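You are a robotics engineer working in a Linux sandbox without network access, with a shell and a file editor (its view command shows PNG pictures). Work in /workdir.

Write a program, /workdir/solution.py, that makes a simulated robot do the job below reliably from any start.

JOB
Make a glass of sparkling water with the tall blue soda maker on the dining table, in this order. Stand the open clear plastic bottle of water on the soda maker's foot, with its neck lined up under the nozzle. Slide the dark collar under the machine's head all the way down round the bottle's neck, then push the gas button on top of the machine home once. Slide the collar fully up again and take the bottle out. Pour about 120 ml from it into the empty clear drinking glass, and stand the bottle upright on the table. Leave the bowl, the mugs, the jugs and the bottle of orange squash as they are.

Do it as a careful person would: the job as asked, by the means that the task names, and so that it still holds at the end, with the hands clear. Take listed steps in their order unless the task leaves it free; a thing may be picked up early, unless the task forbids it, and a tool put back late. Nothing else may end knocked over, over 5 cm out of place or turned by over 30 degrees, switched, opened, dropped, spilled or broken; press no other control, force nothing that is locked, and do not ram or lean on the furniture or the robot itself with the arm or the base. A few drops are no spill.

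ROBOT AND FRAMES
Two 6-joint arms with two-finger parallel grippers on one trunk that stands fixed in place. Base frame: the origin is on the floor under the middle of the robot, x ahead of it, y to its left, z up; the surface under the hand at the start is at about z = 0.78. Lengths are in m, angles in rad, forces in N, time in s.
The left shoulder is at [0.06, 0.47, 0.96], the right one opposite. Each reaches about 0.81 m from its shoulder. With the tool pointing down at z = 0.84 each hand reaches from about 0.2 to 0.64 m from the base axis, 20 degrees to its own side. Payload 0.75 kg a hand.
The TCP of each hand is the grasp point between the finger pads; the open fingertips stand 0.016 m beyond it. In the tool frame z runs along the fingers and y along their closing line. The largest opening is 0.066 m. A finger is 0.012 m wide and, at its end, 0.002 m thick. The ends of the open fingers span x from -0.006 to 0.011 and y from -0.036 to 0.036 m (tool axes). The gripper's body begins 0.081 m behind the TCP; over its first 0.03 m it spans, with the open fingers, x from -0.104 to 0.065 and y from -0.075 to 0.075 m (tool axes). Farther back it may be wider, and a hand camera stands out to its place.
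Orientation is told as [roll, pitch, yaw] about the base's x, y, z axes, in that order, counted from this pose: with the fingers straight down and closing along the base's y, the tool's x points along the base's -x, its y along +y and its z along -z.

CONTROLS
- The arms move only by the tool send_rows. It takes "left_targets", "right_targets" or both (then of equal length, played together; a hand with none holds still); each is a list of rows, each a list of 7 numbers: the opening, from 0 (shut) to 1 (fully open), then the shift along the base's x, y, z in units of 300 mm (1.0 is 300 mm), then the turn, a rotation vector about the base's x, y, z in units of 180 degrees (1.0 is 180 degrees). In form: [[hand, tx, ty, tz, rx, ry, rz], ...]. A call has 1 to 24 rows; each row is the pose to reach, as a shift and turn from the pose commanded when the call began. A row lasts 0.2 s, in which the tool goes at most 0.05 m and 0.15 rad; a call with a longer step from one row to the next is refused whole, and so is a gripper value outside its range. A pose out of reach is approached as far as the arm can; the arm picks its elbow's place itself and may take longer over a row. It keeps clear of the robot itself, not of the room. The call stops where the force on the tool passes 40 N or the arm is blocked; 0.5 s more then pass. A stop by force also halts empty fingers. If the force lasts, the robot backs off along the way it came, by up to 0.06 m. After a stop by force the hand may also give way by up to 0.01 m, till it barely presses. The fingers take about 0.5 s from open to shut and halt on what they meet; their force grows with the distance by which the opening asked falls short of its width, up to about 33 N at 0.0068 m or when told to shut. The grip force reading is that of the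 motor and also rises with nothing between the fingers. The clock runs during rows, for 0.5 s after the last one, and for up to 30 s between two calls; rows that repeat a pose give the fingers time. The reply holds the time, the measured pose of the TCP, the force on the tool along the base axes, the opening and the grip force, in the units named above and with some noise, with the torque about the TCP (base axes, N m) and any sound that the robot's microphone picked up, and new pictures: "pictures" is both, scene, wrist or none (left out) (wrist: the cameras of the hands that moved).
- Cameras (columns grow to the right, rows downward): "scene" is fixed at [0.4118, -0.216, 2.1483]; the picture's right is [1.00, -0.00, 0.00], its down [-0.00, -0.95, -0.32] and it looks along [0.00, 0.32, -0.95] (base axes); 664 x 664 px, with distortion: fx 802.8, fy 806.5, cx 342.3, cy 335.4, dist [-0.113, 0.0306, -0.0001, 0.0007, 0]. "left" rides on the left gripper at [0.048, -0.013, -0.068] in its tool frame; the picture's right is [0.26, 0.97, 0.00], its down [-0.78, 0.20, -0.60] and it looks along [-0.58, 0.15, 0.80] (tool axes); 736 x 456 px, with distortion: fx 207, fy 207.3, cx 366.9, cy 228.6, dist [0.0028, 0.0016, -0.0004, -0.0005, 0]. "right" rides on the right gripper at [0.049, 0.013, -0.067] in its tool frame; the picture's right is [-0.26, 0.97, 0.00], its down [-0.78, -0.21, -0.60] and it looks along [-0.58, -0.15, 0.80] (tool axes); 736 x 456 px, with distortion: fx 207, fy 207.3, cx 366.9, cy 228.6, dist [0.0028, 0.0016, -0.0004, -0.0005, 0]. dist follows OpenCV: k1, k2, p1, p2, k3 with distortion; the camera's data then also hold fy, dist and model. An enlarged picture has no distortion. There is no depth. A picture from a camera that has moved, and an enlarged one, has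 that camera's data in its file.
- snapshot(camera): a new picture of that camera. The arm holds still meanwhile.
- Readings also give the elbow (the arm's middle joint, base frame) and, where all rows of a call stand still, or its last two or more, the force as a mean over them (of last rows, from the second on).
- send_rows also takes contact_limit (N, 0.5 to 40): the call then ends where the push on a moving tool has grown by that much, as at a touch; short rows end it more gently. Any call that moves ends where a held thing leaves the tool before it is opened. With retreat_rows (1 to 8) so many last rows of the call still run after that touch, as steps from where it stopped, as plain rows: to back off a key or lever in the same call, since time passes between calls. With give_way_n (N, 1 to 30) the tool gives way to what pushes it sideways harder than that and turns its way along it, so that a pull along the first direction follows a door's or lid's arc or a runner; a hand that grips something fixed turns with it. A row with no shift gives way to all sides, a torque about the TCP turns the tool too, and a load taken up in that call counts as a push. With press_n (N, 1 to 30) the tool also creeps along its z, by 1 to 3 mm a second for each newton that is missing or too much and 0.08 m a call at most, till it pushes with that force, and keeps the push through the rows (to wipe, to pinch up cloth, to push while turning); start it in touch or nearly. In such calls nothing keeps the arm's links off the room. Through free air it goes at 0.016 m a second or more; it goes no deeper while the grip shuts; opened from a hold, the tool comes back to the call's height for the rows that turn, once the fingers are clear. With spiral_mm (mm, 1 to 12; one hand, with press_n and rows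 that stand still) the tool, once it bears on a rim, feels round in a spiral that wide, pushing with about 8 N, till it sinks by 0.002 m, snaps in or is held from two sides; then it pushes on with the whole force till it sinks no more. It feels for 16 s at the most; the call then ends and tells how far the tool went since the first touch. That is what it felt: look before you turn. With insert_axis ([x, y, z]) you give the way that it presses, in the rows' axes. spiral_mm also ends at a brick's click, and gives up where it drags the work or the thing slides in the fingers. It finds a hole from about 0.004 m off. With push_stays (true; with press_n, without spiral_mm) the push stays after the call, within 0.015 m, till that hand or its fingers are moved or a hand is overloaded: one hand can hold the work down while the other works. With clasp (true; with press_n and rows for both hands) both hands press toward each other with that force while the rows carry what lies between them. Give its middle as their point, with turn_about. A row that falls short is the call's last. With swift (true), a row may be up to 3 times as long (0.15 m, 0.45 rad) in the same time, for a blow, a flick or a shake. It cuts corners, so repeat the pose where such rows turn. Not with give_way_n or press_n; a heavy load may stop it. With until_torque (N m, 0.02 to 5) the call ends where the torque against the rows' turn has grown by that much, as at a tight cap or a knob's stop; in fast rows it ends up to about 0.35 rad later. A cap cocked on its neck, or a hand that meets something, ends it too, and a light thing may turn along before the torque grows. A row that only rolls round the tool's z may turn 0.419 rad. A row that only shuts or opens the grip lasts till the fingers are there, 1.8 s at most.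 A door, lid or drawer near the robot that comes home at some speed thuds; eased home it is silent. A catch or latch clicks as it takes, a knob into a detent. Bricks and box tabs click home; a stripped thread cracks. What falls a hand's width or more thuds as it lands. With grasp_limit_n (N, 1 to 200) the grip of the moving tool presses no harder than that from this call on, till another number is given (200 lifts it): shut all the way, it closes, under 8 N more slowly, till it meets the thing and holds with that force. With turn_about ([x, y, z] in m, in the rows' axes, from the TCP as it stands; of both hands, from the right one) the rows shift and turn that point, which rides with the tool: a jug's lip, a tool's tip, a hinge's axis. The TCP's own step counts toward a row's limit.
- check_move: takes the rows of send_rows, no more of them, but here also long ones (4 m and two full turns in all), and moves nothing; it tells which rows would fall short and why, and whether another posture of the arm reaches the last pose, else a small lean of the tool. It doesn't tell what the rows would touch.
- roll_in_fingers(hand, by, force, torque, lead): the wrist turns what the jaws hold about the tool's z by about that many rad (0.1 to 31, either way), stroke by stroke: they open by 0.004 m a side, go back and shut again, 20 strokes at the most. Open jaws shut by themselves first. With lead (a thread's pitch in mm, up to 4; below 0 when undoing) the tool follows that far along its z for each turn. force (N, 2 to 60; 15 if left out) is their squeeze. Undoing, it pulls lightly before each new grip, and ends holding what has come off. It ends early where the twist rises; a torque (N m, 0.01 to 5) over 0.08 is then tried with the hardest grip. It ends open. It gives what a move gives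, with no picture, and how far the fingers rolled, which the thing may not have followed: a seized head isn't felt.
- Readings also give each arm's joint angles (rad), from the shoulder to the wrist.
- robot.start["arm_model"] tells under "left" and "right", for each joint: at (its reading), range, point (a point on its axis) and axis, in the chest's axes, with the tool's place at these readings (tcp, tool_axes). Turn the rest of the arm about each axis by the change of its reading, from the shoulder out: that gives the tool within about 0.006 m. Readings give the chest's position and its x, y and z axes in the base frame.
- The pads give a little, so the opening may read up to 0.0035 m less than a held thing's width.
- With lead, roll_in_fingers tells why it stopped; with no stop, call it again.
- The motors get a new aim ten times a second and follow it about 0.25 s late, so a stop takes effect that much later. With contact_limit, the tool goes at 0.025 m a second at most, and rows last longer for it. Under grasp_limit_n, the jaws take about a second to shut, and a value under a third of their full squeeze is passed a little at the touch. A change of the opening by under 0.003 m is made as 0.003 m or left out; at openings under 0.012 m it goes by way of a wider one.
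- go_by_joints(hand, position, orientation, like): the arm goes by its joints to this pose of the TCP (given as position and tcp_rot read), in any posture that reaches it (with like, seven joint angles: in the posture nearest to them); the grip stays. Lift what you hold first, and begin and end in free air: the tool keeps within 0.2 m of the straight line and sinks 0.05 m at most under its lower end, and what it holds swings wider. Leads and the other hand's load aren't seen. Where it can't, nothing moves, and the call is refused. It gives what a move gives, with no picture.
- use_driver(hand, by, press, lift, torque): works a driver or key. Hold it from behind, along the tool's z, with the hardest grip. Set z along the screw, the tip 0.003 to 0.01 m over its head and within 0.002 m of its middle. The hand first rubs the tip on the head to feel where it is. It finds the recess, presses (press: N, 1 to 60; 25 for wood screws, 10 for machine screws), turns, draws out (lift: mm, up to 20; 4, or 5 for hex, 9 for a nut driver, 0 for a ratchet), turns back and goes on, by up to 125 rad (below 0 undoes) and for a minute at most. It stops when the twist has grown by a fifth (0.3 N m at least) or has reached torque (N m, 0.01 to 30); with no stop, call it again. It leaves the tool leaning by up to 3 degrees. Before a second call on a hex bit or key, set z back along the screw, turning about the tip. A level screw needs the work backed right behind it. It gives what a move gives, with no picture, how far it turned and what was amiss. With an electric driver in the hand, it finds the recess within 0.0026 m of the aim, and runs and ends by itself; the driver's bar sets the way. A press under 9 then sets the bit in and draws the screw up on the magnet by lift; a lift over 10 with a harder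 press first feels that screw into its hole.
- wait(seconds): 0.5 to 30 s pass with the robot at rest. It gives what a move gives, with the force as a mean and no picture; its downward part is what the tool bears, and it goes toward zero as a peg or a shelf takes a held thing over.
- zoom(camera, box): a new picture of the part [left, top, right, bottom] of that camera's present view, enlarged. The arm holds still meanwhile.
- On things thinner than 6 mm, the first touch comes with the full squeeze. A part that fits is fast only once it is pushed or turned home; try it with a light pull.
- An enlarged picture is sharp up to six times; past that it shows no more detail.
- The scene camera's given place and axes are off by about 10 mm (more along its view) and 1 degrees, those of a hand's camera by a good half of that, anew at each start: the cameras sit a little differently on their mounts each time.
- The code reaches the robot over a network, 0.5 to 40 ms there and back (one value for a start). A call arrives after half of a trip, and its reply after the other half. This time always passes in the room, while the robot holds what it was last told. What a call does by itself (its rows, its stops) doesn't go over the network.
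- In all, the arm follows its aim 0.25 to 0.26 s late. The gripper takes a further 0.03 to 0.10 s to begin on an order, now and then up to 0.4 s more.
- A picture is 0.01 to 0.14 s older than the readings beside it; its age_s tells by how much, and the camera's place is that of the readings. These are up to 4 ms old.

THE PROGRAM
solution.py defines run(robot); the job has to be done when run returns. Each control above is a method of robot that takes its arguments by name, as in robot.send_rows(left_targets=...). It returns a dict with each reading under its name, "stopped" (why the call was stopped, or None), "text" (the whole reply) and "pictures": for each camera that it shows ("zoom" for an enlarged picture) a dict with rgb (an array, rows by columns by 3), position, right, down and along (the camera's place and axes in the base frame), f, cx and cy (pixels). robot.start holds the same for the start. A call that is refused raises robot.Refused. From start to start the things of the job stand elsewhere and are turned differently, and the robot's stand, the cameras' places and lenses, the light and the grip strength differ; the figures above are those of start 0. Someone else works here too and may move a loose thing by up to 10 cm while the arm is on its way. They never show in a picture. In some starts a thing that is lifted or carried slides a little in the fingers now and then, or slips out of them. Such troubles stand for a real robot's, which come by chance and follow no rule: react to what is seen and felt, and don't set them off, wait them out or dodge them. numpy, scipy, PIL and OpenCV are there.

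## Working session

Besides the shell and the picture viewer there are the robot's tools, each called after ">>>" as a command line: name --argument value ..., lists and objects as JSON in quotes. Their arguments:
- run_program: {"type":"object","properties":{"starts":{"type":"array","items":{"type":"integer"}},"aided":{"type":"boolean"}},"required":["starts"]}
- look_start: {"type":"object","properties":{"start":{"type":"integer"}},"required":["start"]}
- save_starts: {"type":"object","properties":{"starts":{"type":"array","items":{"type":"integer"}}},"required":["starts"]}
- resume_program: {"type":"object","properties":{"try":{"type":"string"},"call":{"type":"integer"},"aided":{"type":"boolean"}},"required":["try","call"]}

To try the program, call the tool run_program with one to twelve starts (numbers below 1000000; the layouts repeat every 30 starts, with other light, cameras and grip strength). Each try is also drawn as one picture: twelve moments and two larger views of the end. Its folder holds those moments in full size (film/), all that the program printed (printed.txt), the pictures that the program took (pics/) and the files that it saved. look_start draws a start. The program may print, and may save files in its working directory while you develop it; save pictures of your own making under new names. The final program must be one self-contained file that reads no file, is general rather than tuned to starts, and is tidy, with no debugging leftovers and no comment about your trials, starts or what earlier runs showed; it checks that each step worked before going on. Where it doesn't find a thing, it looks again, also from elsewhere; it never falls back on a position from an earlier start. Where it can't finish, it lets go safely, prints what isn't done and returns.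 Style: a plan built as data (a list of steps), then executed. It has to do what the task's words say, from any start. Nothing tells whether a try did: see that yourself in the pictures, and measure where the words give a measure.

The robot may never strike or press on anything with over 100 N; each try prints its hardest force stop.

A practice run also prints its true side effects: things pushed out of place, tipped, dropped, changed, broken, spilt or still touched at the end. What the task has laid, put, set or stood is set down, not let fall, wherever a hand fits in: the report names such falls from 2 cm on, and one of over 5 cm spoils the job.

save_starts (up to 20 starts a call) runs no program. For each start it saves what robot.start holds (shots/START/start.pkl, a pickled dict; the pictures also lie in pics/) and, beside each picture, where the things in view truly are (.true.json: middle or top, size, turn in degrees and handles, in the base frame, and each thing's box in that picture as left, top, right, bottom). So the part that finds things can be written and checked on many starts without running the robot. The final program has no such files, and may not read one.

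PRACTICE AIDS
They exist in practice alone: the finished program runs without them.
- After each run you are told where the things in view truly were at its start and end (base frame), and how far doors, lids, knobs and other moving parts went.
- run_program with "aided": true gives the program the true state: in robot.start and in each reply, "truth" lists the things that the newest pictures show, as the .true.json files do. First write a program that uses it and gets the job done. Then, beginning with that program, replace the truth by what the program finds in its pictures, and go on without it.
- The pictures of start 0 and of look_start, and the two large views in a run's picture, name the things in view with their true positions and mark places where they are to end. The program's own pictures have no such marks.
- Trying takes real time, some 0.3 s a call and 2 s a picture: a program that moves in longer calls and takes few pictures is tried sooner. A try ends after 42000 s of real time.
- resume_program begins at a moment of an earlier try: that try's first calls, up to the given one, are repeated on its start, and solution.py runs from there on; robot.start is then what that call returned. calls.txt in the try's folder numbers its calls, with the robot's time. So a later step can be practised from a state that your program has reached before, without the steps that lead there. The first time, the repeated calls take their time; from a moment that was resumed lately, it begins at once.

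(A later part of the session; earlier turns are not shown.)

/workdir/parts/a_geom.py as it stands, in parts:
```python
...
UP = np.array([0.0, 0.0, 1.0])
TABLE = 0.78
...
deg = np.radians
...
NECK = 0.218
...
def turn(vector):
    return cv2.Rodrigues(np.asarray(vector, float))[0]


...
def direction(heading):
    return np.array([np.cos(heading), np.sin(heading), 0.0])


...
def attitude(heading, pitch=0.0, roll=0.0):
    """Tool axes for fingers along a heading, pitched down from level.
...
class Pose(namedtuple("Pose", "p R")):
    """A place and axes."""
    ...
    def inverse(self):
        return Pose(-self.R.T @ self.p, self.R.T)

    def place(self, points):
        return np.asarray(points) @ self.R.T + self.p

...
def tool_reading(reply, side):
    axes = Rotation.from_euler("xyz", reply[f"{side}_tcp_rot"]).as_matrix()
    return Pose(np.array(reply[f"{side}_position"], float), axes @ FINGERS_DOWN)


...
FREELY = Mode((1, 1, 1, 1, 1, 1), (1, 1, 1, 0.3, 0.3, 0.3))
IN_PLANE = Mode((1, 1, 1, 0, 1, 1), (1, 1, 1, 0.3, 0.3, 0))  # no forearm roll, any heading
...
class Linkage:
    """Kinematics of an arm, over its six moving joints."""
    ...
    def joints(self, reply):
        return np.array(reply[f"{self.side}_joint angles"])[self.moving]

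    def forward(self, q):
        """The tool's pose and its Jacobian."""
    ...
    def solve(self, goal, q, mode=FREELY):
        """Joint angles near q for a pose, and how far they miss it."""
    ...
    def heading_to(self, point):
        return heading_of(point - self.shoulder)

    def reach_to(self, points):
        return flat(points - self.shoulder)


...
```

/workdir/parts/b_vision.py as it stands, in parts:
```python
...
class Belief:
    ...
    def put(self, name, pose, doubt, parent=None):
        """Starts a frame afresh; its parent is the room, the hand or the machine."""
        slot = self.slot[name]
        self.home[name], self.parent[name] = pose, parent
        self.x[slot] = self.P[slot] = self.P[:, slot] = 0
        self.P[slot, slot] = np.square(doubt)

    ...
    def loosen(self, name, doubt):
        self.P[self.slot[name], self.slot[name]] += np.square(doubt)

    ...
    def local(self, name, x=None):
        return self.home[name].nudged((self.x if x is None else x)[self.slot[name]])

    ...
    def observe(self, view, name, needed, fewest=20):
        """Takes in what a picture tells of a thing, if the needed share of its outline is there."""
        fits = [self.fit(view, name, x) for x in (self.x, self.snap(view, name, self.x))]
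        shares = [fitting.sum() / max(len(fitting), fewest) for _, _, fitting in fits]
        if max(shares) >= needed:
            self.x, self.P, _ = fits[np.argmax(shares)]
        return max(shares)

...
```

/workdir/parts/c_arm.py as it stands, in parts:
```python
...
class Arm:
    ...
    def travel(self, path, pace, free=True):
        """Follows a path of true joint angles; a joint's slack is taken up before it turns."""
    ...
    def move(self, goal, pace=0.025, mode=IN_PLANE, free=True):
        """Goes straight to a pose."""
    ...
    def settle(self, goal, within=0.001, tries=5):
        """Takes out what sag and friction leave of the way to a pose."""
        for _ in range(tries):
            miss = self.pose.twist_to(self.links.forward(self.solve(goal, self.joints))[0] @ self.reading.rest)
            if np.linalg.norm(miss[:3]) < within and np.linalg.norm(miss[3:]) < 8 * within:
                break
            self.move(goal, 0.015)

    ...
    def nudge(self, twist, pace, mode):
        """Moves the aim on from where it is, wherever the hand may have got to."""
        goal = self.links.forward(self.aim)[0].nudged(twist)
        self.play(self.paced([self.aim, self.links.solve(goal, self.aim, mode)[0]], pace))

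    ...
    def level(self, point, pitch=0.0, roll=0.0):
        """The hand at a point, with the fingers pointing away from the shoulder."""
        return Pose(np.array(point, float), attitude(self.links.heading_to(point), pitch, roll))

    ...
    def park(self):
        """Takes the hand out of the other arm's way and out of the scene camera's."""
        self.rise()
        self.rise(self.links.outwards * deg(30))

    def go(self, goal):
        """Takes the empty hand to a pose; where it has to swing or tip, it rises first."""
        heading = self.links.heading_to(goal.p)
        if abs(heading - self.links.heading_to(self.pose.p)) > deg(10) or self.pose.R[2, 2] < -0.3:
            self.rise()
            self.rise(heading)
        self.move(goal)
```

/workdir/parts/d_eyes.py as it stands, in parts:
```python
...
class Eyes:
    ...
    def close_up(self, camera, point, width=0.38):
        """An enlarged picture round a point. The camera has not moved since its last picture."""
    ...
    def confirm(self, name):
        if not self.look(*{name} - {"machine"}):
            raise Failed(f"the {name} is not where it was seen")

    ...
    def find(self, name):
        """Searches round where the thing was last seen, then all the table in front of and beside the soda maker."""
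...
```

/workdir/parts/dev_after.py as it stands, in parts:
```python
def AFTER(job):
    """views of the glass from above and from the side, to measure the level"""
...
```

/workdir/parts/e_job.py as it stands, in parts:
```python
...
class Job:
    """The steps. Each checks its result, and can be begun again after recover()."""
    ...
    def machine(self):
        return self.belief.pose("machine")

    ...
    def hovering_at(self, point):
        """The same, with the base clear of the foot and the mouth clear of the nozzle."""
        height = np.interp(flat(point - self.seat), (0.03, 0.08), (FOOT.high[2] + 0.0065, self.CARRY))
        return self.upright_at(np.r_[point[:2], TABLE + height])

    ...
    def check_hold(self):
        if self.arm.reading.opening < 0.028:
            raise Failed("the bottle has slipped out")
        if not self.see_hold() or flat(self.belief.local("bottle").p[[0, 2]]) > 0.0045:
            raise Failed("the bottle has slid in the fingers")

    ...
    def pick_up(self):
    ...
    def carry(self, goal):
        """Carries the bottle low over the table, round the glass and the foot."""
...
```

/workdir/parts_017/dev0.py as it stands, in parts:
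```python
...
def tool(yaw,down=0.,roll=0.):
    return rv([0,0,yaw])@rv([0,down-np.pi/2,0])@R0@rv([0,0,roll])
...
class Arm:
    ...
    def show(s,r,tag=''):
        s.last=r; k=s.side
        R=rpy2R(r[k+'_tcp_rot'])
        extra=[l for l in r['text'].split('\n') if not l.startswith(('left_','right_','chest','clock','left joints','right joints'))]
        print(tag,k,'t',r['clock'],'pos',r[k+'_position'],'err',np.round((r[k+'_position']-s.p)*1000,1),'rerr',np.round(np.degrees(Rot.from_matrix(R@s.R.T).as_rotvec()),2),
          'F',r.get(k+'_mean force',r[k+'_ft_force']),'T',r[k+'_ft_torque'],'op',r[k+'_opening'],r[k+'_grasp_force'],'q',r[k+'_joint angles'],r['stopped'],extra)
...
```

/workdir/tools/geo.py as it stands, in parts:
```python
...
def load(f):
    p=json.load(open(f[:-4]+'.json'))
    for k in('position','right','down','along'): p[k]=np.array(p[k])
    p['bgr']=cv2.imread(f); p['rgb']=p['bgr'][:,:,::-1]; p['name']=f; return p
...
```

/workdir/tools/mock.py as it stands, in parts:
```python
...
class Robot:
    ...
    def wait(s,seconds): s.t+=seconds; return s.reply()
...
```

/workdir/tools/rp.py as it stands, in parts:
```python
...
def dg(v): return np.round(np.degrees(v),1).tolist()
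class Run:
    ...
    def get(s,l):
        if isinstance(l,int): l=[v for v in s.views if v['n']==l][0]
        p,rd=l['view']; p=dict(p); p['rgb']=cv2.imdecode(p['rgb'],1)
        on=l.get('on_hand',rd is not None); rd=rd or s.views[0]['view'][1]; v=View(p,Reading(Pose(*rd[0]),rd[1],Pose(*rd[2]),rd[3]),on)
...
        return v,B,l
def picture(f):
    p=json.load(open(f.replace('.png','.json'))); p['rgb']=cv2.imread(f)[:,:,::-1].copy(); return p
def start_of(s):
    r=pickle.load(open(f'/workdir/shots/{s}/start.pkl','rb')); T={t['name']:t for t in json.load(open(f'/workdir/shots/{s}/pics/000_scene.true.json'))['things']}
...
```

```bash
cd /workdir; cat tools/rp.py tools/t_gs.py tools/t_raw.py tools/t_crop.py lg.sh; ls runs; ls runs/023_start0 | head
```

```text
"offline access to a run's logged views"
import sys,json,pickle,time,glob
sys.path.insert(0,'/workdir/tools')
exec(open('/workdir/parts/a_geom.py').read()+open('/workdir/parts/b_vision.py').read())
from viz import *
np.set_printoptions(linewidth=200,suppress=True)
def mm(v): return np.round(np.asarray(v)*1000,1).tolist()
def dg(v): return np.round(np.degrees(v),1).tolist()
class Run:
    def __init__(s,name):
        s.dir=sorted(glob.glob(f'/workdir/runs/{name}*'))[0]; L=pickle.load(open(s.dir+'/log.pkl','rb')); s.log=L['log']; s.start=L['start']; s.K=Linkage(s.start,'left'); s.KR=Linkage(s.start,'right')
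        s.views=[l for l in s.log if l['k']=='view']
    def get(s,l):
        if isinstance(l,int): l=[v for v in s.views if v['n']==l][0]
        p,rd=l['view']; p=dict(p); p['rgb']=cv2.imdecode(p['rgb'],1)
        on=l.get('on_hand',rd is not None); rd=rd or s.views[0]['view'][1]; v=View(p,Reading(Pose(*rd[0]),rd[1],Pose(*rd[2]),rd[3]),on)
        B=Belief(s.KR if l.get('side')=='right' else s.K); st=l['state']; B.x=st['x'].copy(); B.P=st['P'].copy(); B.home={k:Pose(*a) for k,a in st['home'].items()}; B.parent=dict(st['parent'])
        return v,B,l
def picture(f):
    p=json.load(open(f.replace('.png','.json'))); p['rgb']=cv2.imread(f)[:,:,::-1].copy(); return p
def start_of(s):
    r=pickle.load(open(f'/workdir/shots/{s}/start.pkl','rb')); T={t['name']:t for t in json.load(open(f'/workdir/shots/{s}/pics/000_scene.true.json'))['things']}
    K=Linkage(r,'left'); tool=tool_reading(r,'left'); q=K.joints(r); rd=Reading(tool,q,K.forward(q)[0].inverse()@tool,r['left_opening']); return r,T,K,rd
if __name__=='__main__':
    R=Run(sys.argv[1]); ims=[];lab=[]; sc=float(sys.argv[3])
    for n in sys.argv[4:]:
        v,B,l=R.get(int(n)); names=[t for t in l['tag'] if t in B.home]
        sh=[round(float(B.observe(v,t,.3)),2) for t in names]
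        ims.append(overlay(B,v,names,sc,upright=True)); lab.append(f'{n} {sh}')
    show(ims,int(sys.argv[2]),1,lab)
import sys; sys.path.insert(0,'/workdir/tools')
from rp import *
def sight(B,v,span):
    p=B.pose('glass').p
    f=[e for dz in np.arange(-span,span+1e-6,.002) for e in B.sweep(v,'glass',p[:2]-span,p[:2]+span,p[2]-TABLE+dz,.001,1.5)]
    f.sort(key=lambda e:-e[0]); other=[e[0] for e in f if abs(e[1].p[2]-f[0][1].p[2])>.005]
    B.put('glass',f[0][1],[.002]*3+[1e-3]*3)
    return f[0][0],other[0] if other else 0
def wall(B,v):
    rel=B.relative(v,'glass'); eye=rel.inverse().p
    hs=np.arange(-.005,.096,.0005); an=heading_of(eye)+np.pi+deg(np.arange(-90,91,2.))
    r=np.interp(hs,[0,.095],[.0263,.0328]); pts=np.stack([r[:,None]*np.cos(an),r[:,None]*np.sin(an),hs[:,None]+0*an],-1)
    im=v.colours(v.project(rel.place(pts)))[::-1,:,::-1].clip(0,255).astype(np.uint8).copy()
    im=cv2.resize(im,None,fx=2,fy=2)
    for h in np.arange(0,.1,.01): y=int((hs[-1]-h)/.0005*2); cv2.line(im,(0,y),(6,y),(0,0,255))
    return im
if __name__=='__main__':
  ims=[];lab=[];ws=[]
  for a in sys.argv[2:]:
    run,ns=a.split(':'); R=Run(run); B=None
    for i,n in enumerate(ns.split(',')):
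        v,B0,l=R.get(int(n)); B=B or B0; t=time.time()
        B.loosen('joints',.004); sup=sight(B,v,.018 if i==0 else .006) if i<2 else (0,0)
        s=B.observe(v,'glass',0.4); rel=B.relative(v,'glass')
        print(run,n,np.round(sup,2),round(s,2),'eye',mm(rel.inverse().p),'glass',mm(B.pose('glass').p),f'{time.time()-t:.1f}s')
        sc=1.7*207/v.picture['f']; im=overlay(B,v,['glass'],sc); c=v.project(rel.place([0,0,.06])); c[0]=np.clip(c[0],0,v.size[0]-230/sc)
        ims.append(np.hstack([cv2.getRectSubPix(im,(460,404),tuple(c*sc)),wall(B,v)])); lab.append(f'{run} {n} {s:.2f}')
  show(ims,int(sys.argv[1]),1,lab)
import sys; sys.path.insert(0,'/workdir/tools')
from rp import *
R=Run(sys.argv[1]); cols=int(sys.argv[2]); sc=float(sys.argv[3]); box=list(map(int,sys.argv[4].split(','))); ims=[];lab=[]
for n in sys.argv[5:]:
    v,B,l=R.get(int(n)); im=v.picture['rgb'][box[1]:box[3],box[0]:box[2],::-1]
    ims.append(cv2.resize(im,None,fx=sc,fy=sc,interpolation=cv2.INTER_CUBIC)); lab.append(n)
show(ims,cols,1,lab)
import sys; sys.path.insert(0,'/workdir/tools')
from rp import *
TN={'bottle':'soda bottle','glass':'juice glass'}
name=sys.argv[1]; ims=[]; lab=[]; W=int(sys.argv[2]); sc=float(sys.argv[3])
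for a in sys.argv[4:]:
    run,n=a.split(':'); R=Run(run); v,B,l=R.get(int(n)); H=(name=='bottle')*NECK
    tr=np.array(l['truth'][TN[name]]['centre'])
    found=B.sweep(v,name,tr[:2]-.03,tr[:2]+.03,H,.001,1.5)
    B.stand(name,found[0][1],.003); sh=B.observe(v,name,0)
    im=overlay(B,v,[name],sc,crop=(W,W)); 
    o,p,_,_=B.lay(v,name); c=(p.min(0)+p.max(0))/2*sc
    raw=cv2.getRectSubPix(cv2.resize(v.picture['rgb'][:,:,::-1],None,fx=sc,fy=sc,interpolation=cv2.INTER_CUBIC),(W,W),tuple(c))
    ims.append(np.vstack([raw,im])); lab.append(f'{a} {sh:.2f}')
show(ims,len(ims),1,lab)
#!/bin/sh
grep -v '^$' /workdir/runs/$1/printed.txt | sed "s/; glass true[^;]*//; s/ bottle true/ B/; s/ op 0.0/ o/" | cut -c1-${2:-170}
003_start0
004_start0
005_start10
005_start6
005_start9
006_start1
006_start2
006_start3
006_start4
006_start5
006_start6
006_start7
006_start8
007_start6
008_start0
009_start0
010_start0
011_start0
012_start0
013_start0
015_start1
015_start10
015_start11
015_start12
015_start2
015_start3
015_start4
015_start5
015_start6
015_start7
015_start8
015_start9
016_start0
016_start17
016_start7
017_start0
017_start17
017_start7
018_start7
019_start7
020_start7
021_start7
022_start2
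022_start21
022_start6
022_start7
023_start0
023_start10
023_start2
023_start6
024_start10
024_start17
024_start21
024_start6
025_start10
025_start22
025_start6
025_start9
calls.txt
film
film.png
log.pkl
pics
printed.txt
solution.py
```

```bash
cd /workdir; cat tools/viz.py; python3 - <<'E'
import sys; sys.path.insert(0,'tools')
from rp import *
for name in ['023_start0','023_start2','024_start17','024_start21','025_start6','025_start10','025_start22','025_start9']:
    R=Run(name)
    print(name,'zoom',[l['n'] for l in R.views if l['by'].startswith('close_up<_glas')],'flowL',[l['n'] for l in R.views if l['by'].startswith('_w')],'flowS',[l['n'] for l in R.views if l['by'].startswith('close_up<_w')],'s48',[l['n'] for l in R.views if l['by'].startswith('close_up<_t')],'after',[l['n'] for l in R.views if l['by'].startswith('close_up<AFTER')])
E
```

```text
import cv2,numpy as np,sys
sys.path.insert(0,'/workdir/tools')
from mont import mont
def overlay(B,v,names,sc=1,x=None,upright=False,crop=False):
    im=cv2.resize(v.picture['rgb'][:,:,::-1],None,fx=sc,fy=sc,interpolation=cv2.INTER_CUBIC); allp=[]
    for n in names:
        o,p,nn,reach=B.lay(v,n,x)
        if not len(p): continue
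        off,st=v.nearest_edges(o.kind,p,nn,reach,2); allp.append(p)
        for u,a,b in zip(p,off,st):
            cv2.circle(im,tuple((((u+.5)*sc-.5)*16).astype(int).tolist()),18,(0,255,0) if b>.4 and abs(a)<1.3 else (0,0,255),-1,cv2.LINE_AA,4)
    if crop and allp:
        p=np.vstack(allp)*sc; c=(p.min(0)+p.max(0))/2; im=cv2.getRectSubPix(im,crop,tuple(c))
    if upright and v.told.R[2,1]>.3 and v.on_hand: im=im[::-1,::-1]
    return np.ascontiguousarray(im)
def show(ims,cols,sc=1,lab=None): cv2.imwrite('/workdir/view/a.png',mont(ims,cols,sc,lab))
023_start0 zoom [50, 56, 66, 76, 87, 98, 109, 121, 132] flowL [81, 92, 103, 115, 126] flowS [82, 93, 104, 116, 127] s48 [51] after [159, 163]
023_start2 zoom [42, 48, 58, 68, 79, 90, 102, 113, 124] flowL [73, 84, 96, 107, 118] flowS [74, 85, 97, 108, 119] s48 [43] after [154, 158]
024_start17 zoom [40, 46, 56, 66, 78, 89, 100, 111, 123] flowL [72, 83, 94, 105, 117] flowS [73, 84, 95, 106, 118] s48 [41] after [146, 150]
024_start21 zoom [49, 55, 64, 74, 86, 97, 108, 119, 130] flowL [80, 91, 102, 113, 124] flowS [81, 92, 103, 114, 125] s48 [50] after [156, 160]
025_start6 zoom [98, 104, 114, 123, 135, 146, 157, 168, 180] flowL [129, 140, 151, 162, 174] flowS [130, 141, 152, 163, 175] s48 [99] after [200, 204]
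025_start10 zoom [186, 192, 201, 211, 222, 233, 244, 255, 266] flowL [216, 227, 238, 249, 260] flowS [217, 228, 239, 250, 261] s48 [187] after [288, 292]
025_start22 zoom [96, 102, 112, 121, 133, 144, 155, 166, 177] flowL [127, 138, 149, 160, 171] flowS [128, 139, 150, 161, 172] s48 [97] after [202, 206]
025_start9 zoom [250, 256, 266, 362, 368] flowL [] flowS [] s48 [251, 363] after [400, 404]
```

```bash
cd /workdir; cat > tools/t_z.py <<'E'
import sys; sys.path.insert(0,'/workdir/tools')
from rp import *
cols=int(sys.argv[1]); sc=float(sys.argv[2]); ims=[];lab=[]
for a in sys.argv[3:]:
    run,ns=a.split(':'); R=Run(run)
    for n in ns.split(','):
        v,B,l=R.get(int(n)); im=v.picture['rgb'][:,:,::-1]
        ims.append(cv2.resize(im,None,fx=sc,fy=sc,interpolation=cv2.INTER_AREA if sc<1 else cv2.INTER_CUBIC)); lab.append(f'{run} {n}')
print(ims[0].shape)
show(ims,cols,1,lab)
E
python3 tools/t_z.py 3 0.7 023_start0:50,56,66,76,87,98,109,121,132
```

```text
(318, 515, 3)
```

View /workdir/view/a.png

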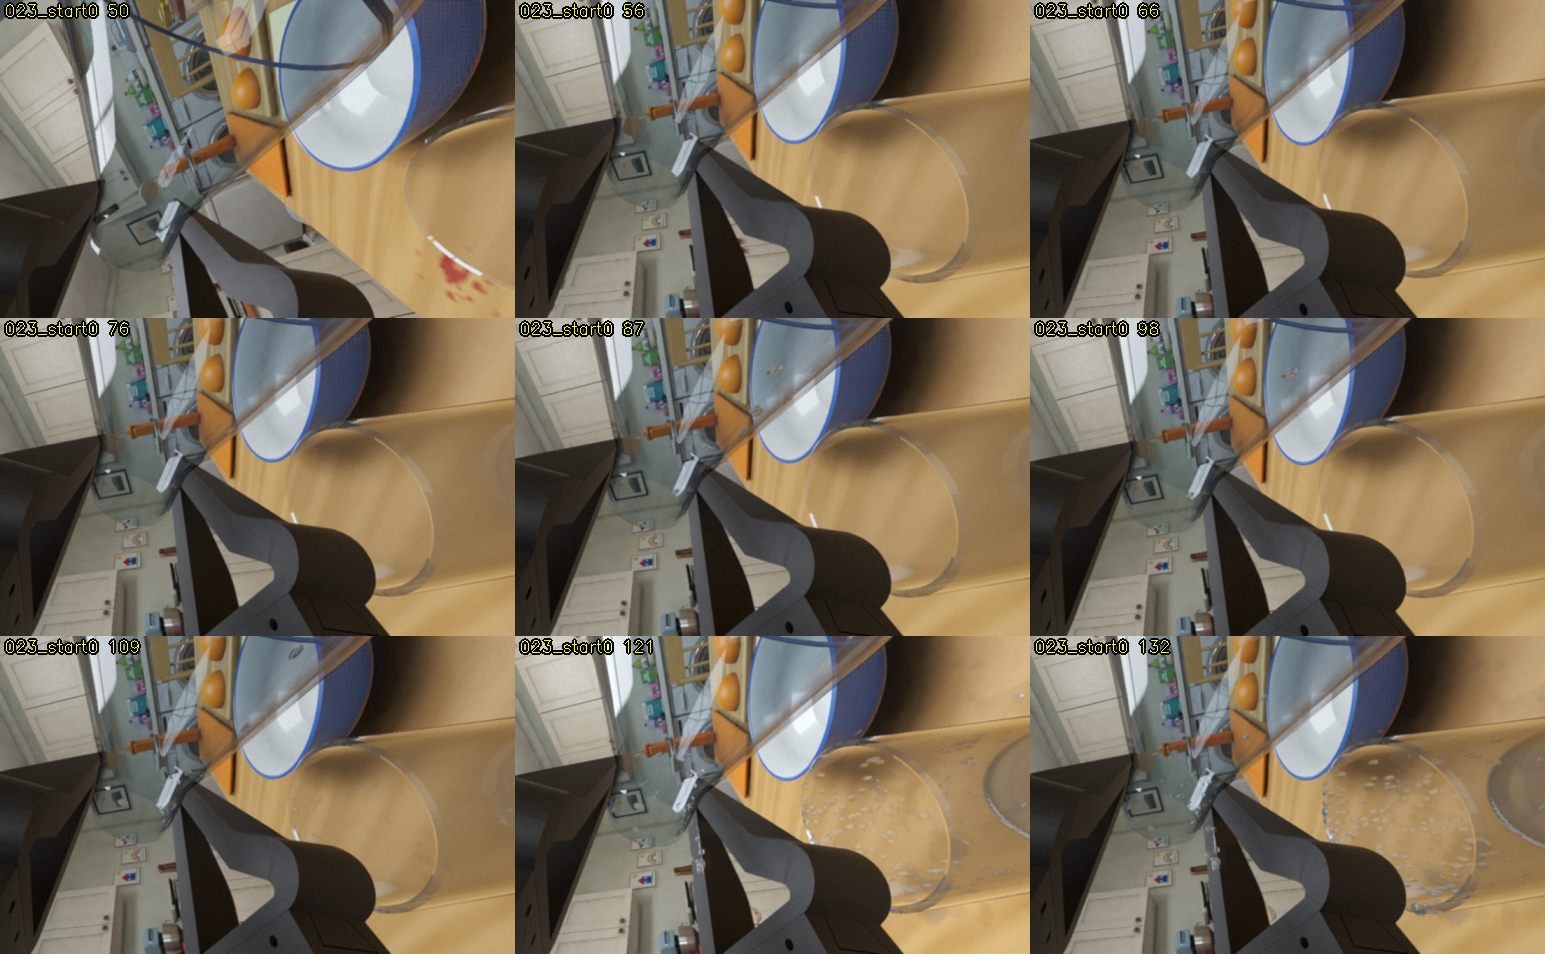

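```bash
cd /workdir; python3 tools/t_z.py 2 1.0 023_start0:49,55,115,126,120,131; cp view/a.png view/b.png;  python3 tools/t_z.py 3 0.75 023_start0:51,104,116,127,159,163
```

```text
(456, 736, 3)
(498, 498, 3)
```

View /workdir/view/b.png

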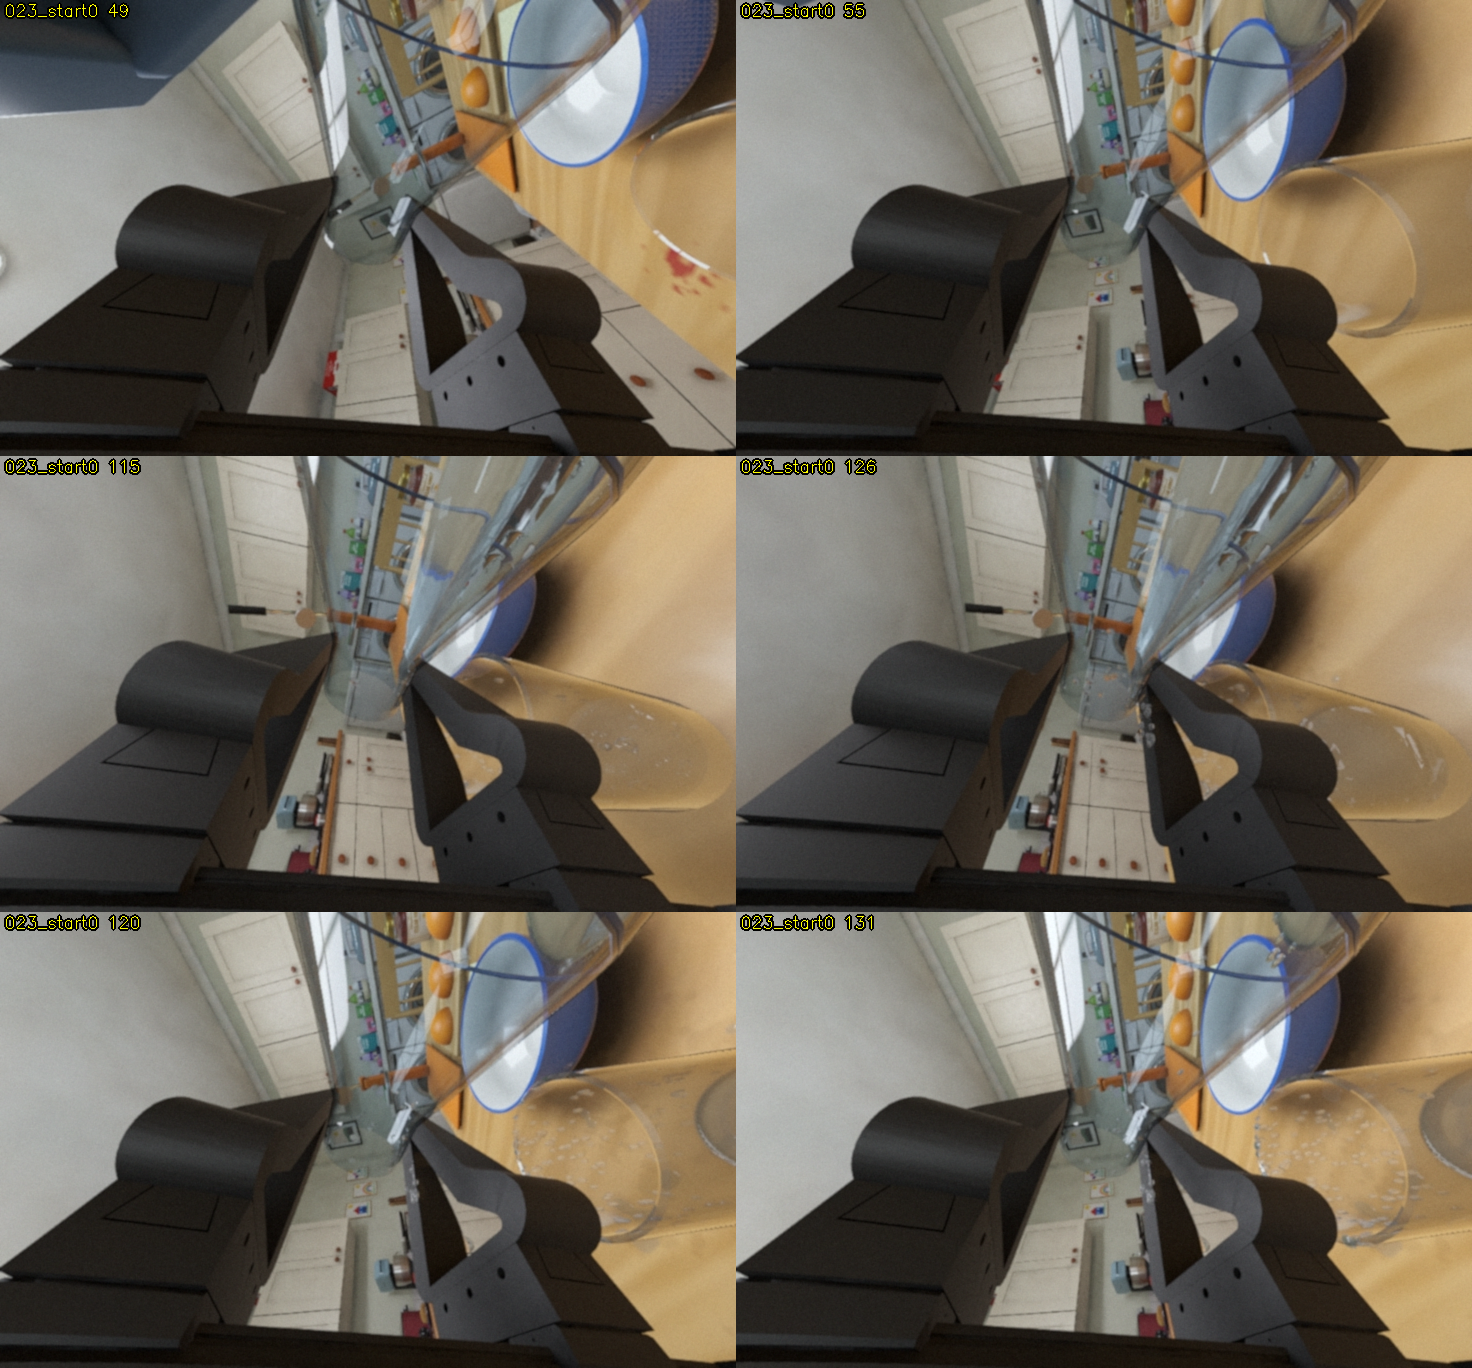

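View /workdir/view/a.png

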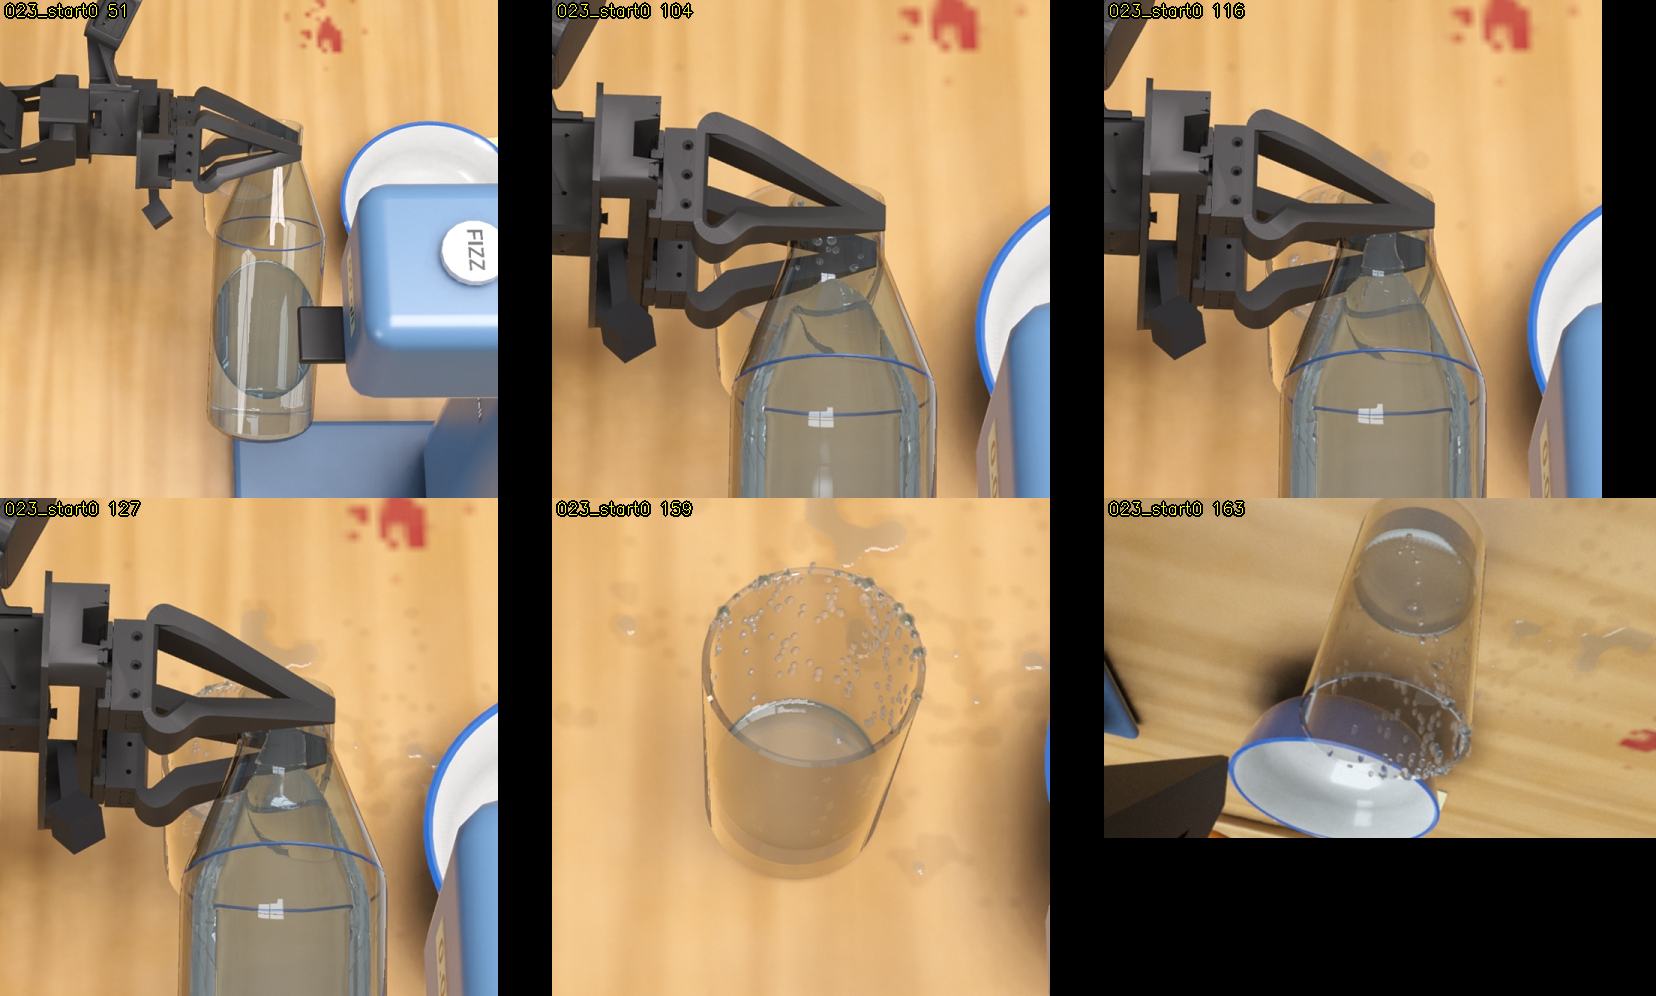

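```bash
cd /workdir; python3 - <<'E'
import sys; sys.path.insert(0,'tools')
from rp import *
for s in range(30):
    r,T,K,rd=start_of(s)
    g=np.array(T['juice glass']['centre']); m=np.array(T["soda maker's seat"]['top']); b=np.array(T['soda bottle']['centre'])
    cam=r['pictures']['scene']['position']
    KR=Linkage(r,'right')
    others=[(n[:6],np.round(t['centre'][:2],2).tolist()) for n,t in T.items() if 'centre' in t and not n.startswith(('soda','juice','gas')) and t['centre'][0]<0.62 and t['centre'][2]>0.78 and abs(t['centre'][1])<.8]
    print(s,'g',np.round(g[:2],2),'m',np.round(m[:2],2),'hd',dg(K.heading_to(g)),'dL %.2f'%K.reach_to(g),'hR',dg(KR.heading_to(g)),'dR %.2f'%KR.reach_to(g),'cam',np.round(cam,2),others)
print([ (n,t.get('size')) for n,t in T.items()])
print(K.limits)
E
```

```text
0 g [0.52 0.45] m [0.59 0.2 ] hd -2.8 dL 0.46 hR 63.3 dR 1.03 cam [ 0.41 -0.22  2.15] []
1 g [0.44 0.34] m [0.59 0.2 ] hd -18.3 dL 0.40 hR 65.2 dR 0.90 cam [ 0.4  -0.11  2.09] []
2 g [0.34 0.34] m [0.59 0.2 ] hd -24.7 dL 0.31 hR 71.1 dR 0.86 cam [0.28 0.08 2.09] []
3 g [0.38 0.35] m [0.59 0.2 ] hd -20.0 dL 0.34 hR 68.6 dR 0.88 cam [ 0.54 -0.11  2.08] []
4 g [0.49 0.39] m [0.59 0.2 ] hd -10.9 dL 0.44 hR 63.1 dR 0.96 cam [ 0.31 -0.02  2.13] []
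5 g [0.36 0.3 ] m [0.59 0.2 ] hd -29.2 dL 0.34 hR 68.7 dR 0.83 cam [0.3  0.07 2.08] []
6 g [0.39 0.24] m [0.59 0.2 ] hd -35.3 dL 0.41 hR 64.9 dR 0.78 cam [ 0.44 -0.08  2.08] []
7 g [0.34 0.46] m [0.59 0.2 ] hd -1.7 dL 0.28 hR 73.5 dR 0.97 cam [ 0.39 -0.22  2.15] []
8 g [0.34 0.46] m [0.59 0.2 ] hd -1.9 dL 0.28 hR 73.5 dR 0.97 cam [ 0.6  -0.11  2.16] []
9 g [0.39 0.39] m [0.59 0.2 ] hd -12.9 dL 0.34 hR 69.0 dR 0.93 cam [ 0.33 -0.14  2.11] []
10 g [0.44 0.41] m [0.59 0.2 ] hd -8.6 dL 0.39 hR 66.5 dR 0.96 cam [ 0.34 -0.07  2.13] []
11 g [0.42 0.41] m [0.59 0.2 ] hd -9.2 dL 0.37 hR 67.5 dR 0.95 cam [ 0.42 -0.09  2.13] []
12 g [0.41 0.4 ] m [0.59 0.25] hd -11.8 dL 0.36 hR 67.8 dR 0.94 cam [ 0.49 -0.09  2.13] []
13 g [0.35 0.44] m [0.59 0.2 ] hd -6.9 dL 0.29 hR 72.2 dR 0.95 cam [0.34 0.04 2.16] []
14 g [0.34 0.26] m [0.59 0.2 ] hd -36.7 dL 0.35 hR 68.8 dR 0.78 cam [ 0.31 -0.03  2.08] []
15 g [0.33 0.35] m [0.59 0.25] hd -24.5 dL 0.29 hR 72.0 dR 0.86 cam [0.09 0.12 2.06] []
16 g [0.41 0.32] m [0.59 0.3 ] hd -23.1 dL 0.38 hR 66.3 dR 0.86 cam [ 0.63 -0.23  2.07] []
17 g [0.43 0.34] m [0.59 0.3 ] hd -19.5 dL 0.39 hR 65.4 dR 0.89 cam [ 0.21 -0.03  2.12] []
18 g [0.38 0.38] m [0.59 0.2 ] hd -16.5 dL 0.33 hR 69.4 dR 0.90 cam [ 0.38 -0.22  2.09] []
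19 g [0.53 0.43] m [0.59 0.2 ] hd -5.0 dL 0.47 hR 62.5 dR 1.01 cam [ 0.36 -0.15  2.15] []
20 g [0.49 0.4 ] m [0.59 0.2 ] hd -9.6 dL 0.44 hR 63.5 dR 0.97 cam [0.24 0.06 2.13] []
21 g [0.52 0.36] m [0.59 0.2 ] hd -13.1 dL 0.48 hR 60.8 dR 0.95 cam [ 0.3  -0.29  2.05] []
22 g [0.44 0.33] m [0.59 0.2 ] hd -20.6 dL 0.40 hR 64.9 dR 0.88 cam [ 0.47 -0.08  2.08] []
23 g [0.45 0.42] m [0.59 0.25] hd -8.1 dL 0.39 hR 66.4 dR 0.97 cam [0.23 0.06 2.13] []
24 g [0.52 0.4 ] m [0.59 0.2 ] hd -8.8 dL 0.46 hR 62.3 dR 0.98 cam [ 0.61 -0.16  2.1 ] []
25 g [0.48 0.33] m [0.59 0.2 ] hd -17.9 dL 0.45 hR 62.2 dR 0.91 cam [ 0.3  -0.02  2.08] []
26 g [0.48 0.32] m [0.59 0.2 ] hd -19.2 dL 0.44 hR 62.2 dR 0.90 cam [ 0.34 -0.04  2.08] []
27 g [0.45 0.44] m [0.59 0.2 ] hd -3.9 dL 0.39 hR 66.7 dR 0.99 cam [0.22 0.05 2.15] []
28 g [0.44 0.35] m [0.59 0.2 ] hd -17.0 dL 0.40 hR 64.9 dR 0.91 cam [ 0.56 -0.12  2.08] []
29 g [0.54 0.39] m [0.59 0.2 ] hd -9.1 dL 0.49 hR 60.8 dR 0.99 cam [ 0.25 -0.16  2.11] []
[('soda bottle', [0.08, 0.078, 0.228]), ("soda maker's seat", [0.084, 0.084]), ('soda maker collar', None), ('soda maker gas button', None), ('juice glass', [0.07, 0.068, 0.095]), ('dining table', [1.4, 0.24])]
[[-3.05433  3.05433]
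 [-1.81514  1.22173]
 [ 0.03491  3.10669]
 [-3.05433  3.05433]
 [-1.8326   2.19911]
 [-3.05433  3.05433]]
```

```bash
cd /workdir; python3 - <<'E'
import sys; sys.path.insert(0,'tools')
from rp import *
ims=[];lab=[]
for s in (0,6,14,15,19,21):
    r,T,K,rd=start_of(s); ims.append(r['pictures']['scene']['rgb'][:,:,::-1].copy()); lab.append(s)
show(ims,3,0.8,lab)
E
```

```text
(no output)
```

View /workdir/view/a.png

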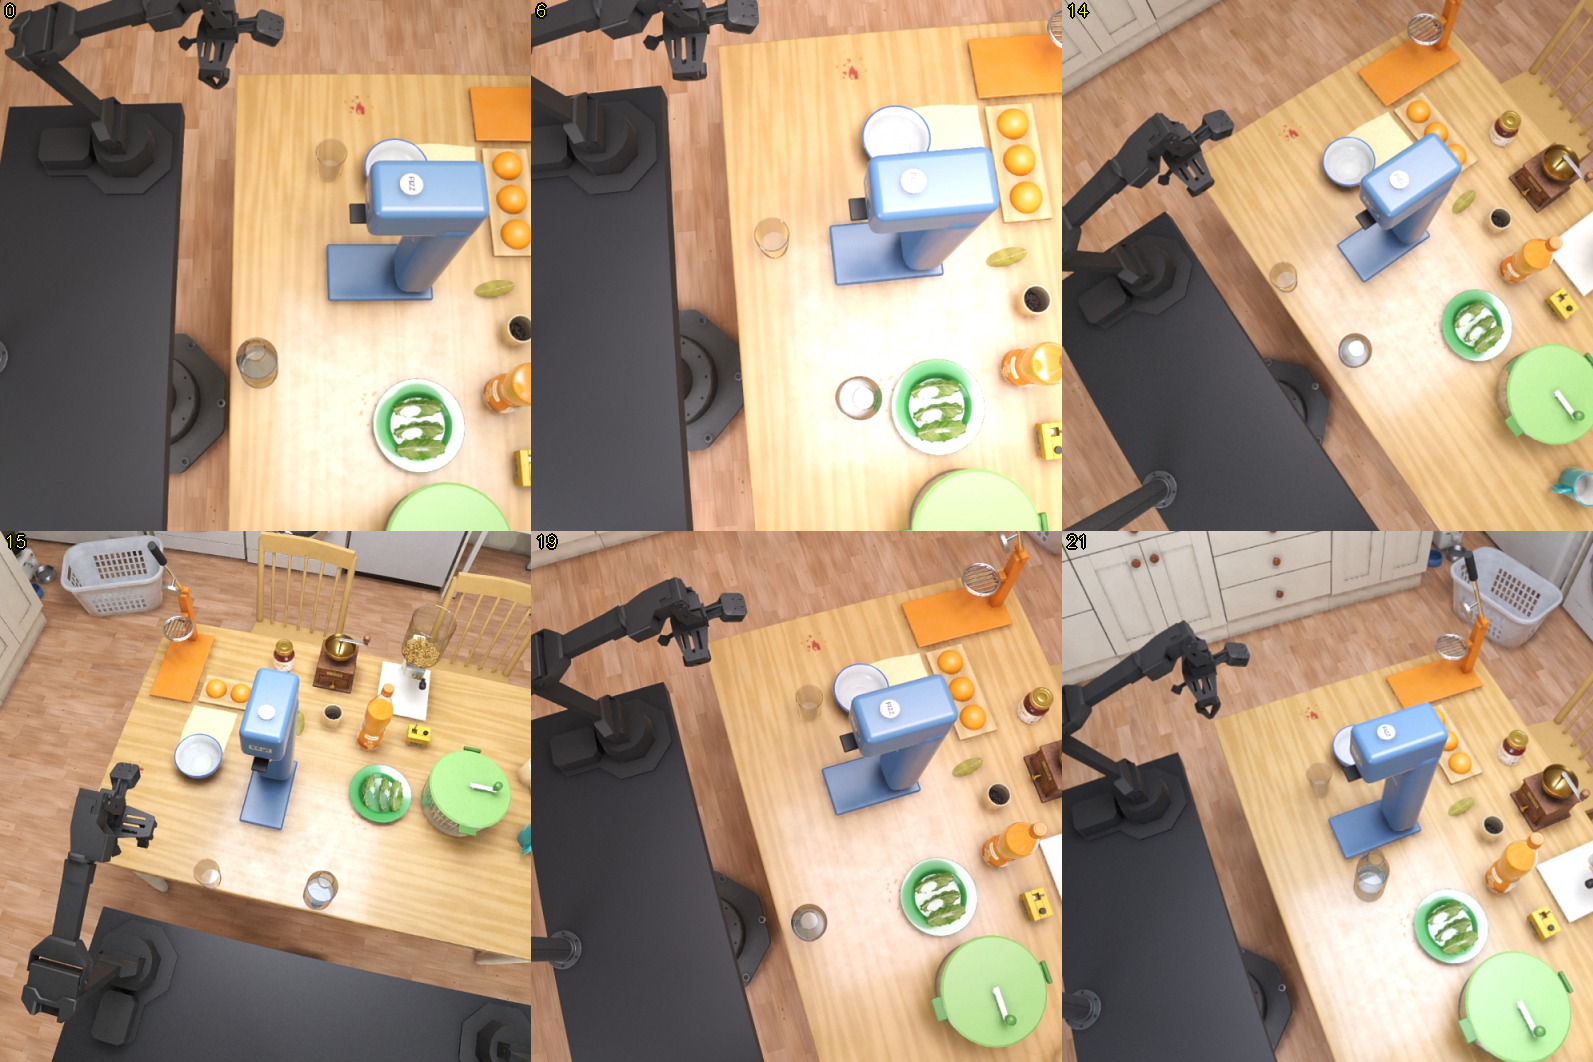

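```bash
cd /workdir; cp -r parts parts_025; cat > parts/f_pour.py <<'E'


# ---------------------------------------------------------------- pouring

class Gauge:
    """Reads the level in the glass with the camera of the other hand, which holds still."""

    DISTANCE, HEIGHT = 0.42, 0.16

    def __init__(self, job):
        self.job, self.arm, self.eyes, self.belief = job, job.arm, job.eyes, job.belief

    def set_up(self, glass, bottle):
        """Goes where it sees the glass (placed from the soda maker) past a bottle on that heading from it."""
        job, arm = self.job, self.arm
        job.get_bearings()
        self.belief.put("glass", glass, [0.003, 0.003, 3e-4, 1e-3, 1e-3, 1e-3], "machine")
        headings = deg(np.arange(-150, -60, 2))
        spots = np.array([self.belief.pose("glass").p + self.DISTANCE * direction(h) for h in headings])
        strayed = np.maximum(np.abs(job.machine.inverse().place(spots)[:, 0] + 0.235) - 0.095, 0)
        spot = spots[(np.minimum(np.abs(headings - bottle), deg(25)) - 20 * strayed - 0.1 * spots[:, 0]).argmax()]
        arm.go(arm.level(spot + (self.HEIGHT + 0.06) * UP, deg(15)))
        self.eyes.confirm("machine")
        arm.settle(arm.level(spot + self.HEIGHT * UP, deg(15)), 0.01)
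        arm.wait(1)
        self.eyes.confirm("machine")
        self.belief.observe(self.picture(), "glass", 0.4)

    def picture(self):
        return self.eyes.close_up(self.arm.side, self.belief.pose("glass").place(0.075 * UP), 0.2)


class Pouring:
    """Rolls the bottle about the fingers, with its mouth to the left, till the gauge reads the volume."""

    def __init__(self, job):
        self.job, self.arm, self.eyes, self.belief = job, job.arm, job.eyes, job.belief
        self.gauge = Gauge(job.helper)
        self.heading = self.tilt = self.poured = 0.0

    def pose(self, tilt):
        """The hand's pose for a tilt: the lip nears the glass as the bottle's body rises over it."""
        held, glass = self.belief.local("bottle"), self.belief.pose("glass").p
        ahead, left = direction(self.heading), direction(self.heading + np.pi / 2)
        axes, tip = attitude(self.heading), turn(-tilt * ahead)
        axes = tip @ turn(np.cross(axes @ held.R[:, 2], UP)) @ axes
        height = max(0.135, 0.228 * np.cos(tilt) + 0.043 * np.sin(tilt) + Job.CARRY)
        lip = glass - (0.010 + 0.1 * max(0, 1 - tilt / deg(65))) * left - 0.002 * ahead + height * UP
        return Pose(lip - tip @ (0.016 * left + (0.228 - NECK) * UP) - axes @ held.p, axes)

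    def prepare(self):
        links, job = self.job.links, self.job
        self.arm.park()
        self.eyes.find("glass")
        glass = self.belief.pose("glass")
        self.heading = links.heading_to(glass.p) + np.interp(links.reach_to(glass.p), (0.28, 0.34), (deg(25), 0))
        self.gauge.set_up(job.machine.inverse() @ glass, self.heading - np.pi / 2)

    def tip_to(self, tilt, pace=0.015):
        path = [self.arm.joints]
        for part in np.linspace(self.tilt, tilt, 2 + int(abs(tilt - self.tilt) / 0.08))[1:]:
            path.append(self.arm.solve(self.pose(part), path[-1], FREELY))
        self.tilt = tilt
        self.arm.travel(path, pace)

    def roll(self):
        return np.arccos(-self.arm.reading.tool.R[2, 0])

    def see_lip(self):
        self.job.check_hold()
        self.belief.loosen("joints", 0.01)
        bottle = self.belief.pose("bottle", self.arm.reading)
        return self.belief.observe(self.eyes.close_up("scene", bottle.place(-0.08 * UP)), "bottle", 0.45)

    def fill(self, volume):
        arm = self.arm
        for _ in range(40):
            self.gauge.picture()
            if self.roll() > deg(93):
                break
            arm.nudge(np.r_[0, 0, 0, -deg(1.5 if self.roll() < deg(84) else 0.5) * arm.reading.tool.R[:, 2]], 0.01, FREELY)
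        for _ in range(4):
            arm.wait(0.7)
            self.gauge.picture()
        self.tilt = deg(90)
        self.tip_to(deg(70))
        self.gauge.picture()
        arm.wait(2)
        self.gauge.picture()

    def run(self, volume):
        job, arm = self.job, self.arm
        job.pick_up()
        job.carry((self.pose(0) @ self.belief.local("bottle")).p)
        arm.move(self.pose(0), 0.015, FREELY)
        try:
            for tilt in deg([35, 55, 68, 76]):
                self.tip_to(tilt)
                self.see_lip()
                self.gauge.picture()
            self.fill(volume)
        finally:
            self.tip_to(0.0, 0.02)
            arm.move(job.hovering_at(job.base), 0.015, FREELY)
        self.gauge.picture()
E
python3 - <<'E'
import sys; sys.path.insert(0,'tools')
exec(open('parts/a_geom.py').read())
import pickle
r=pickle.load(open('shots/0/start.pkl','rb')); K=Linkage(r,'left'); tool=tool_reading(r,'left'); q0=K.joints(r); rest=K.forward(q0)[0].inverse()@tool
def pose(glass,heading,tilt):
    ahead,left=direction(heading),direction(heading+np.pi/2); axes,tip=attitude(heading),turn(-tilt*ahead); axes=tip@axes
    height=max(0.135,0.228*np.cos(tilt)+0.043*np.sin(tilt)+.025)
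    lip=glass-(0.010+0.1*max(0,1-tilt/deg(65)))*left-0.002*ahead+height*UP
    return Pose(lip-tip@(0.016*left+(0.228-NECK)*UP),axes)
for d in (.26,.28,.29,.30,.31,.32,.34,.36,.4):
    row=[]
    for off in (0,6,12,18,25,32,40):
        g=K.shoulder+d*direction(deg(-10)); g[2]=TABLE; h=deg(-10+off); p0=pose(g,h,0)
        q=K.solve(Pose(p0.p,attitude(K.heading_to(p0.p))),np.array([.3,-.3,2.5,0,-.7,0]),IN_PLANE)[0]; m=9; ms=0; jump=0
        for t in deg(np.arange(0,101,5)):
            q1,miss=K.solve(pose(g,h,t),q); jump=max(jump,np.abs(q1-q).max()*(t>0)); q=q1; m=min(m,np.abs(q[:,None]-K.limits).min()); ms=max(ms,miss)
        row.append(f'{m:.2f}/{ms*1000:.0f}/{jump:.2f}')
    print(d,row)
E
```

```text
0.26 ['0.00/51/0.23', '0.01/0/0.23', '0.08/0/0.23', '0.14/0/0.22', '0.22/0/0.20', '0.27/0/0.19', '0.26/0/0.18']
0.28 ['0.00/8/0.18', '0.07/0/0.19', '0.13/0/0.20', '0.18/0/0.20', '0.26/0/0.19', '0.28/0/0.18', '0.27/0/0.17']
0.29 ['0.03/0/0.17', '0.11/0/0.18', '0.15/0/0.19', '0.21/0/0.19', '0.28/0/0.19', '0.29/0/0.18', '0.28/0/0.17']
0.3 ['0.08/0/0.16', '0.14/0/0.17', '0.18/0/0.18', '0.24/0/0.18', '0.29/0/0.18', '0.30/0/0.18', '0.29/0/0.17']
0.31 ['0.12/0/0.16', '0.17/0/0.16', '0.21/0/0.17', '0.27/0/0.18', '0.30/0/0.18', '0.31/0/0.17', '0.30/0/0.17']
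0.32 ['0.16/0/0.15', '0.20/0/0.16', '0.24/0/0.17', '0.29/0/0.17', '0.31/0/0.17', '0.32/0/0.17', '0.31/0/0.16']
0.34 ['0.24/0/0.14', '0.26/0/0.15', '0.30/0/0.16', '0.32/0/0.16', '0.34/0/0.17', '0.34/0/0.16', '0.33/0/0.16']
0.36 ['0.30/0/0.14', '0.32/0/0.14', '0.34/0/0.15', '0.36/0/0.16', '0.37/0/0.16', '0.37/0/0.16', '0.35/0/0.16']
0.4 ['0.41/0/0.13', '0.42/0/0.13', '0.44/0/0.14', '0.44/0/0.15', '0.44/0/0.15', '0.43/0/0.15', '0.40/0/0.15']
```

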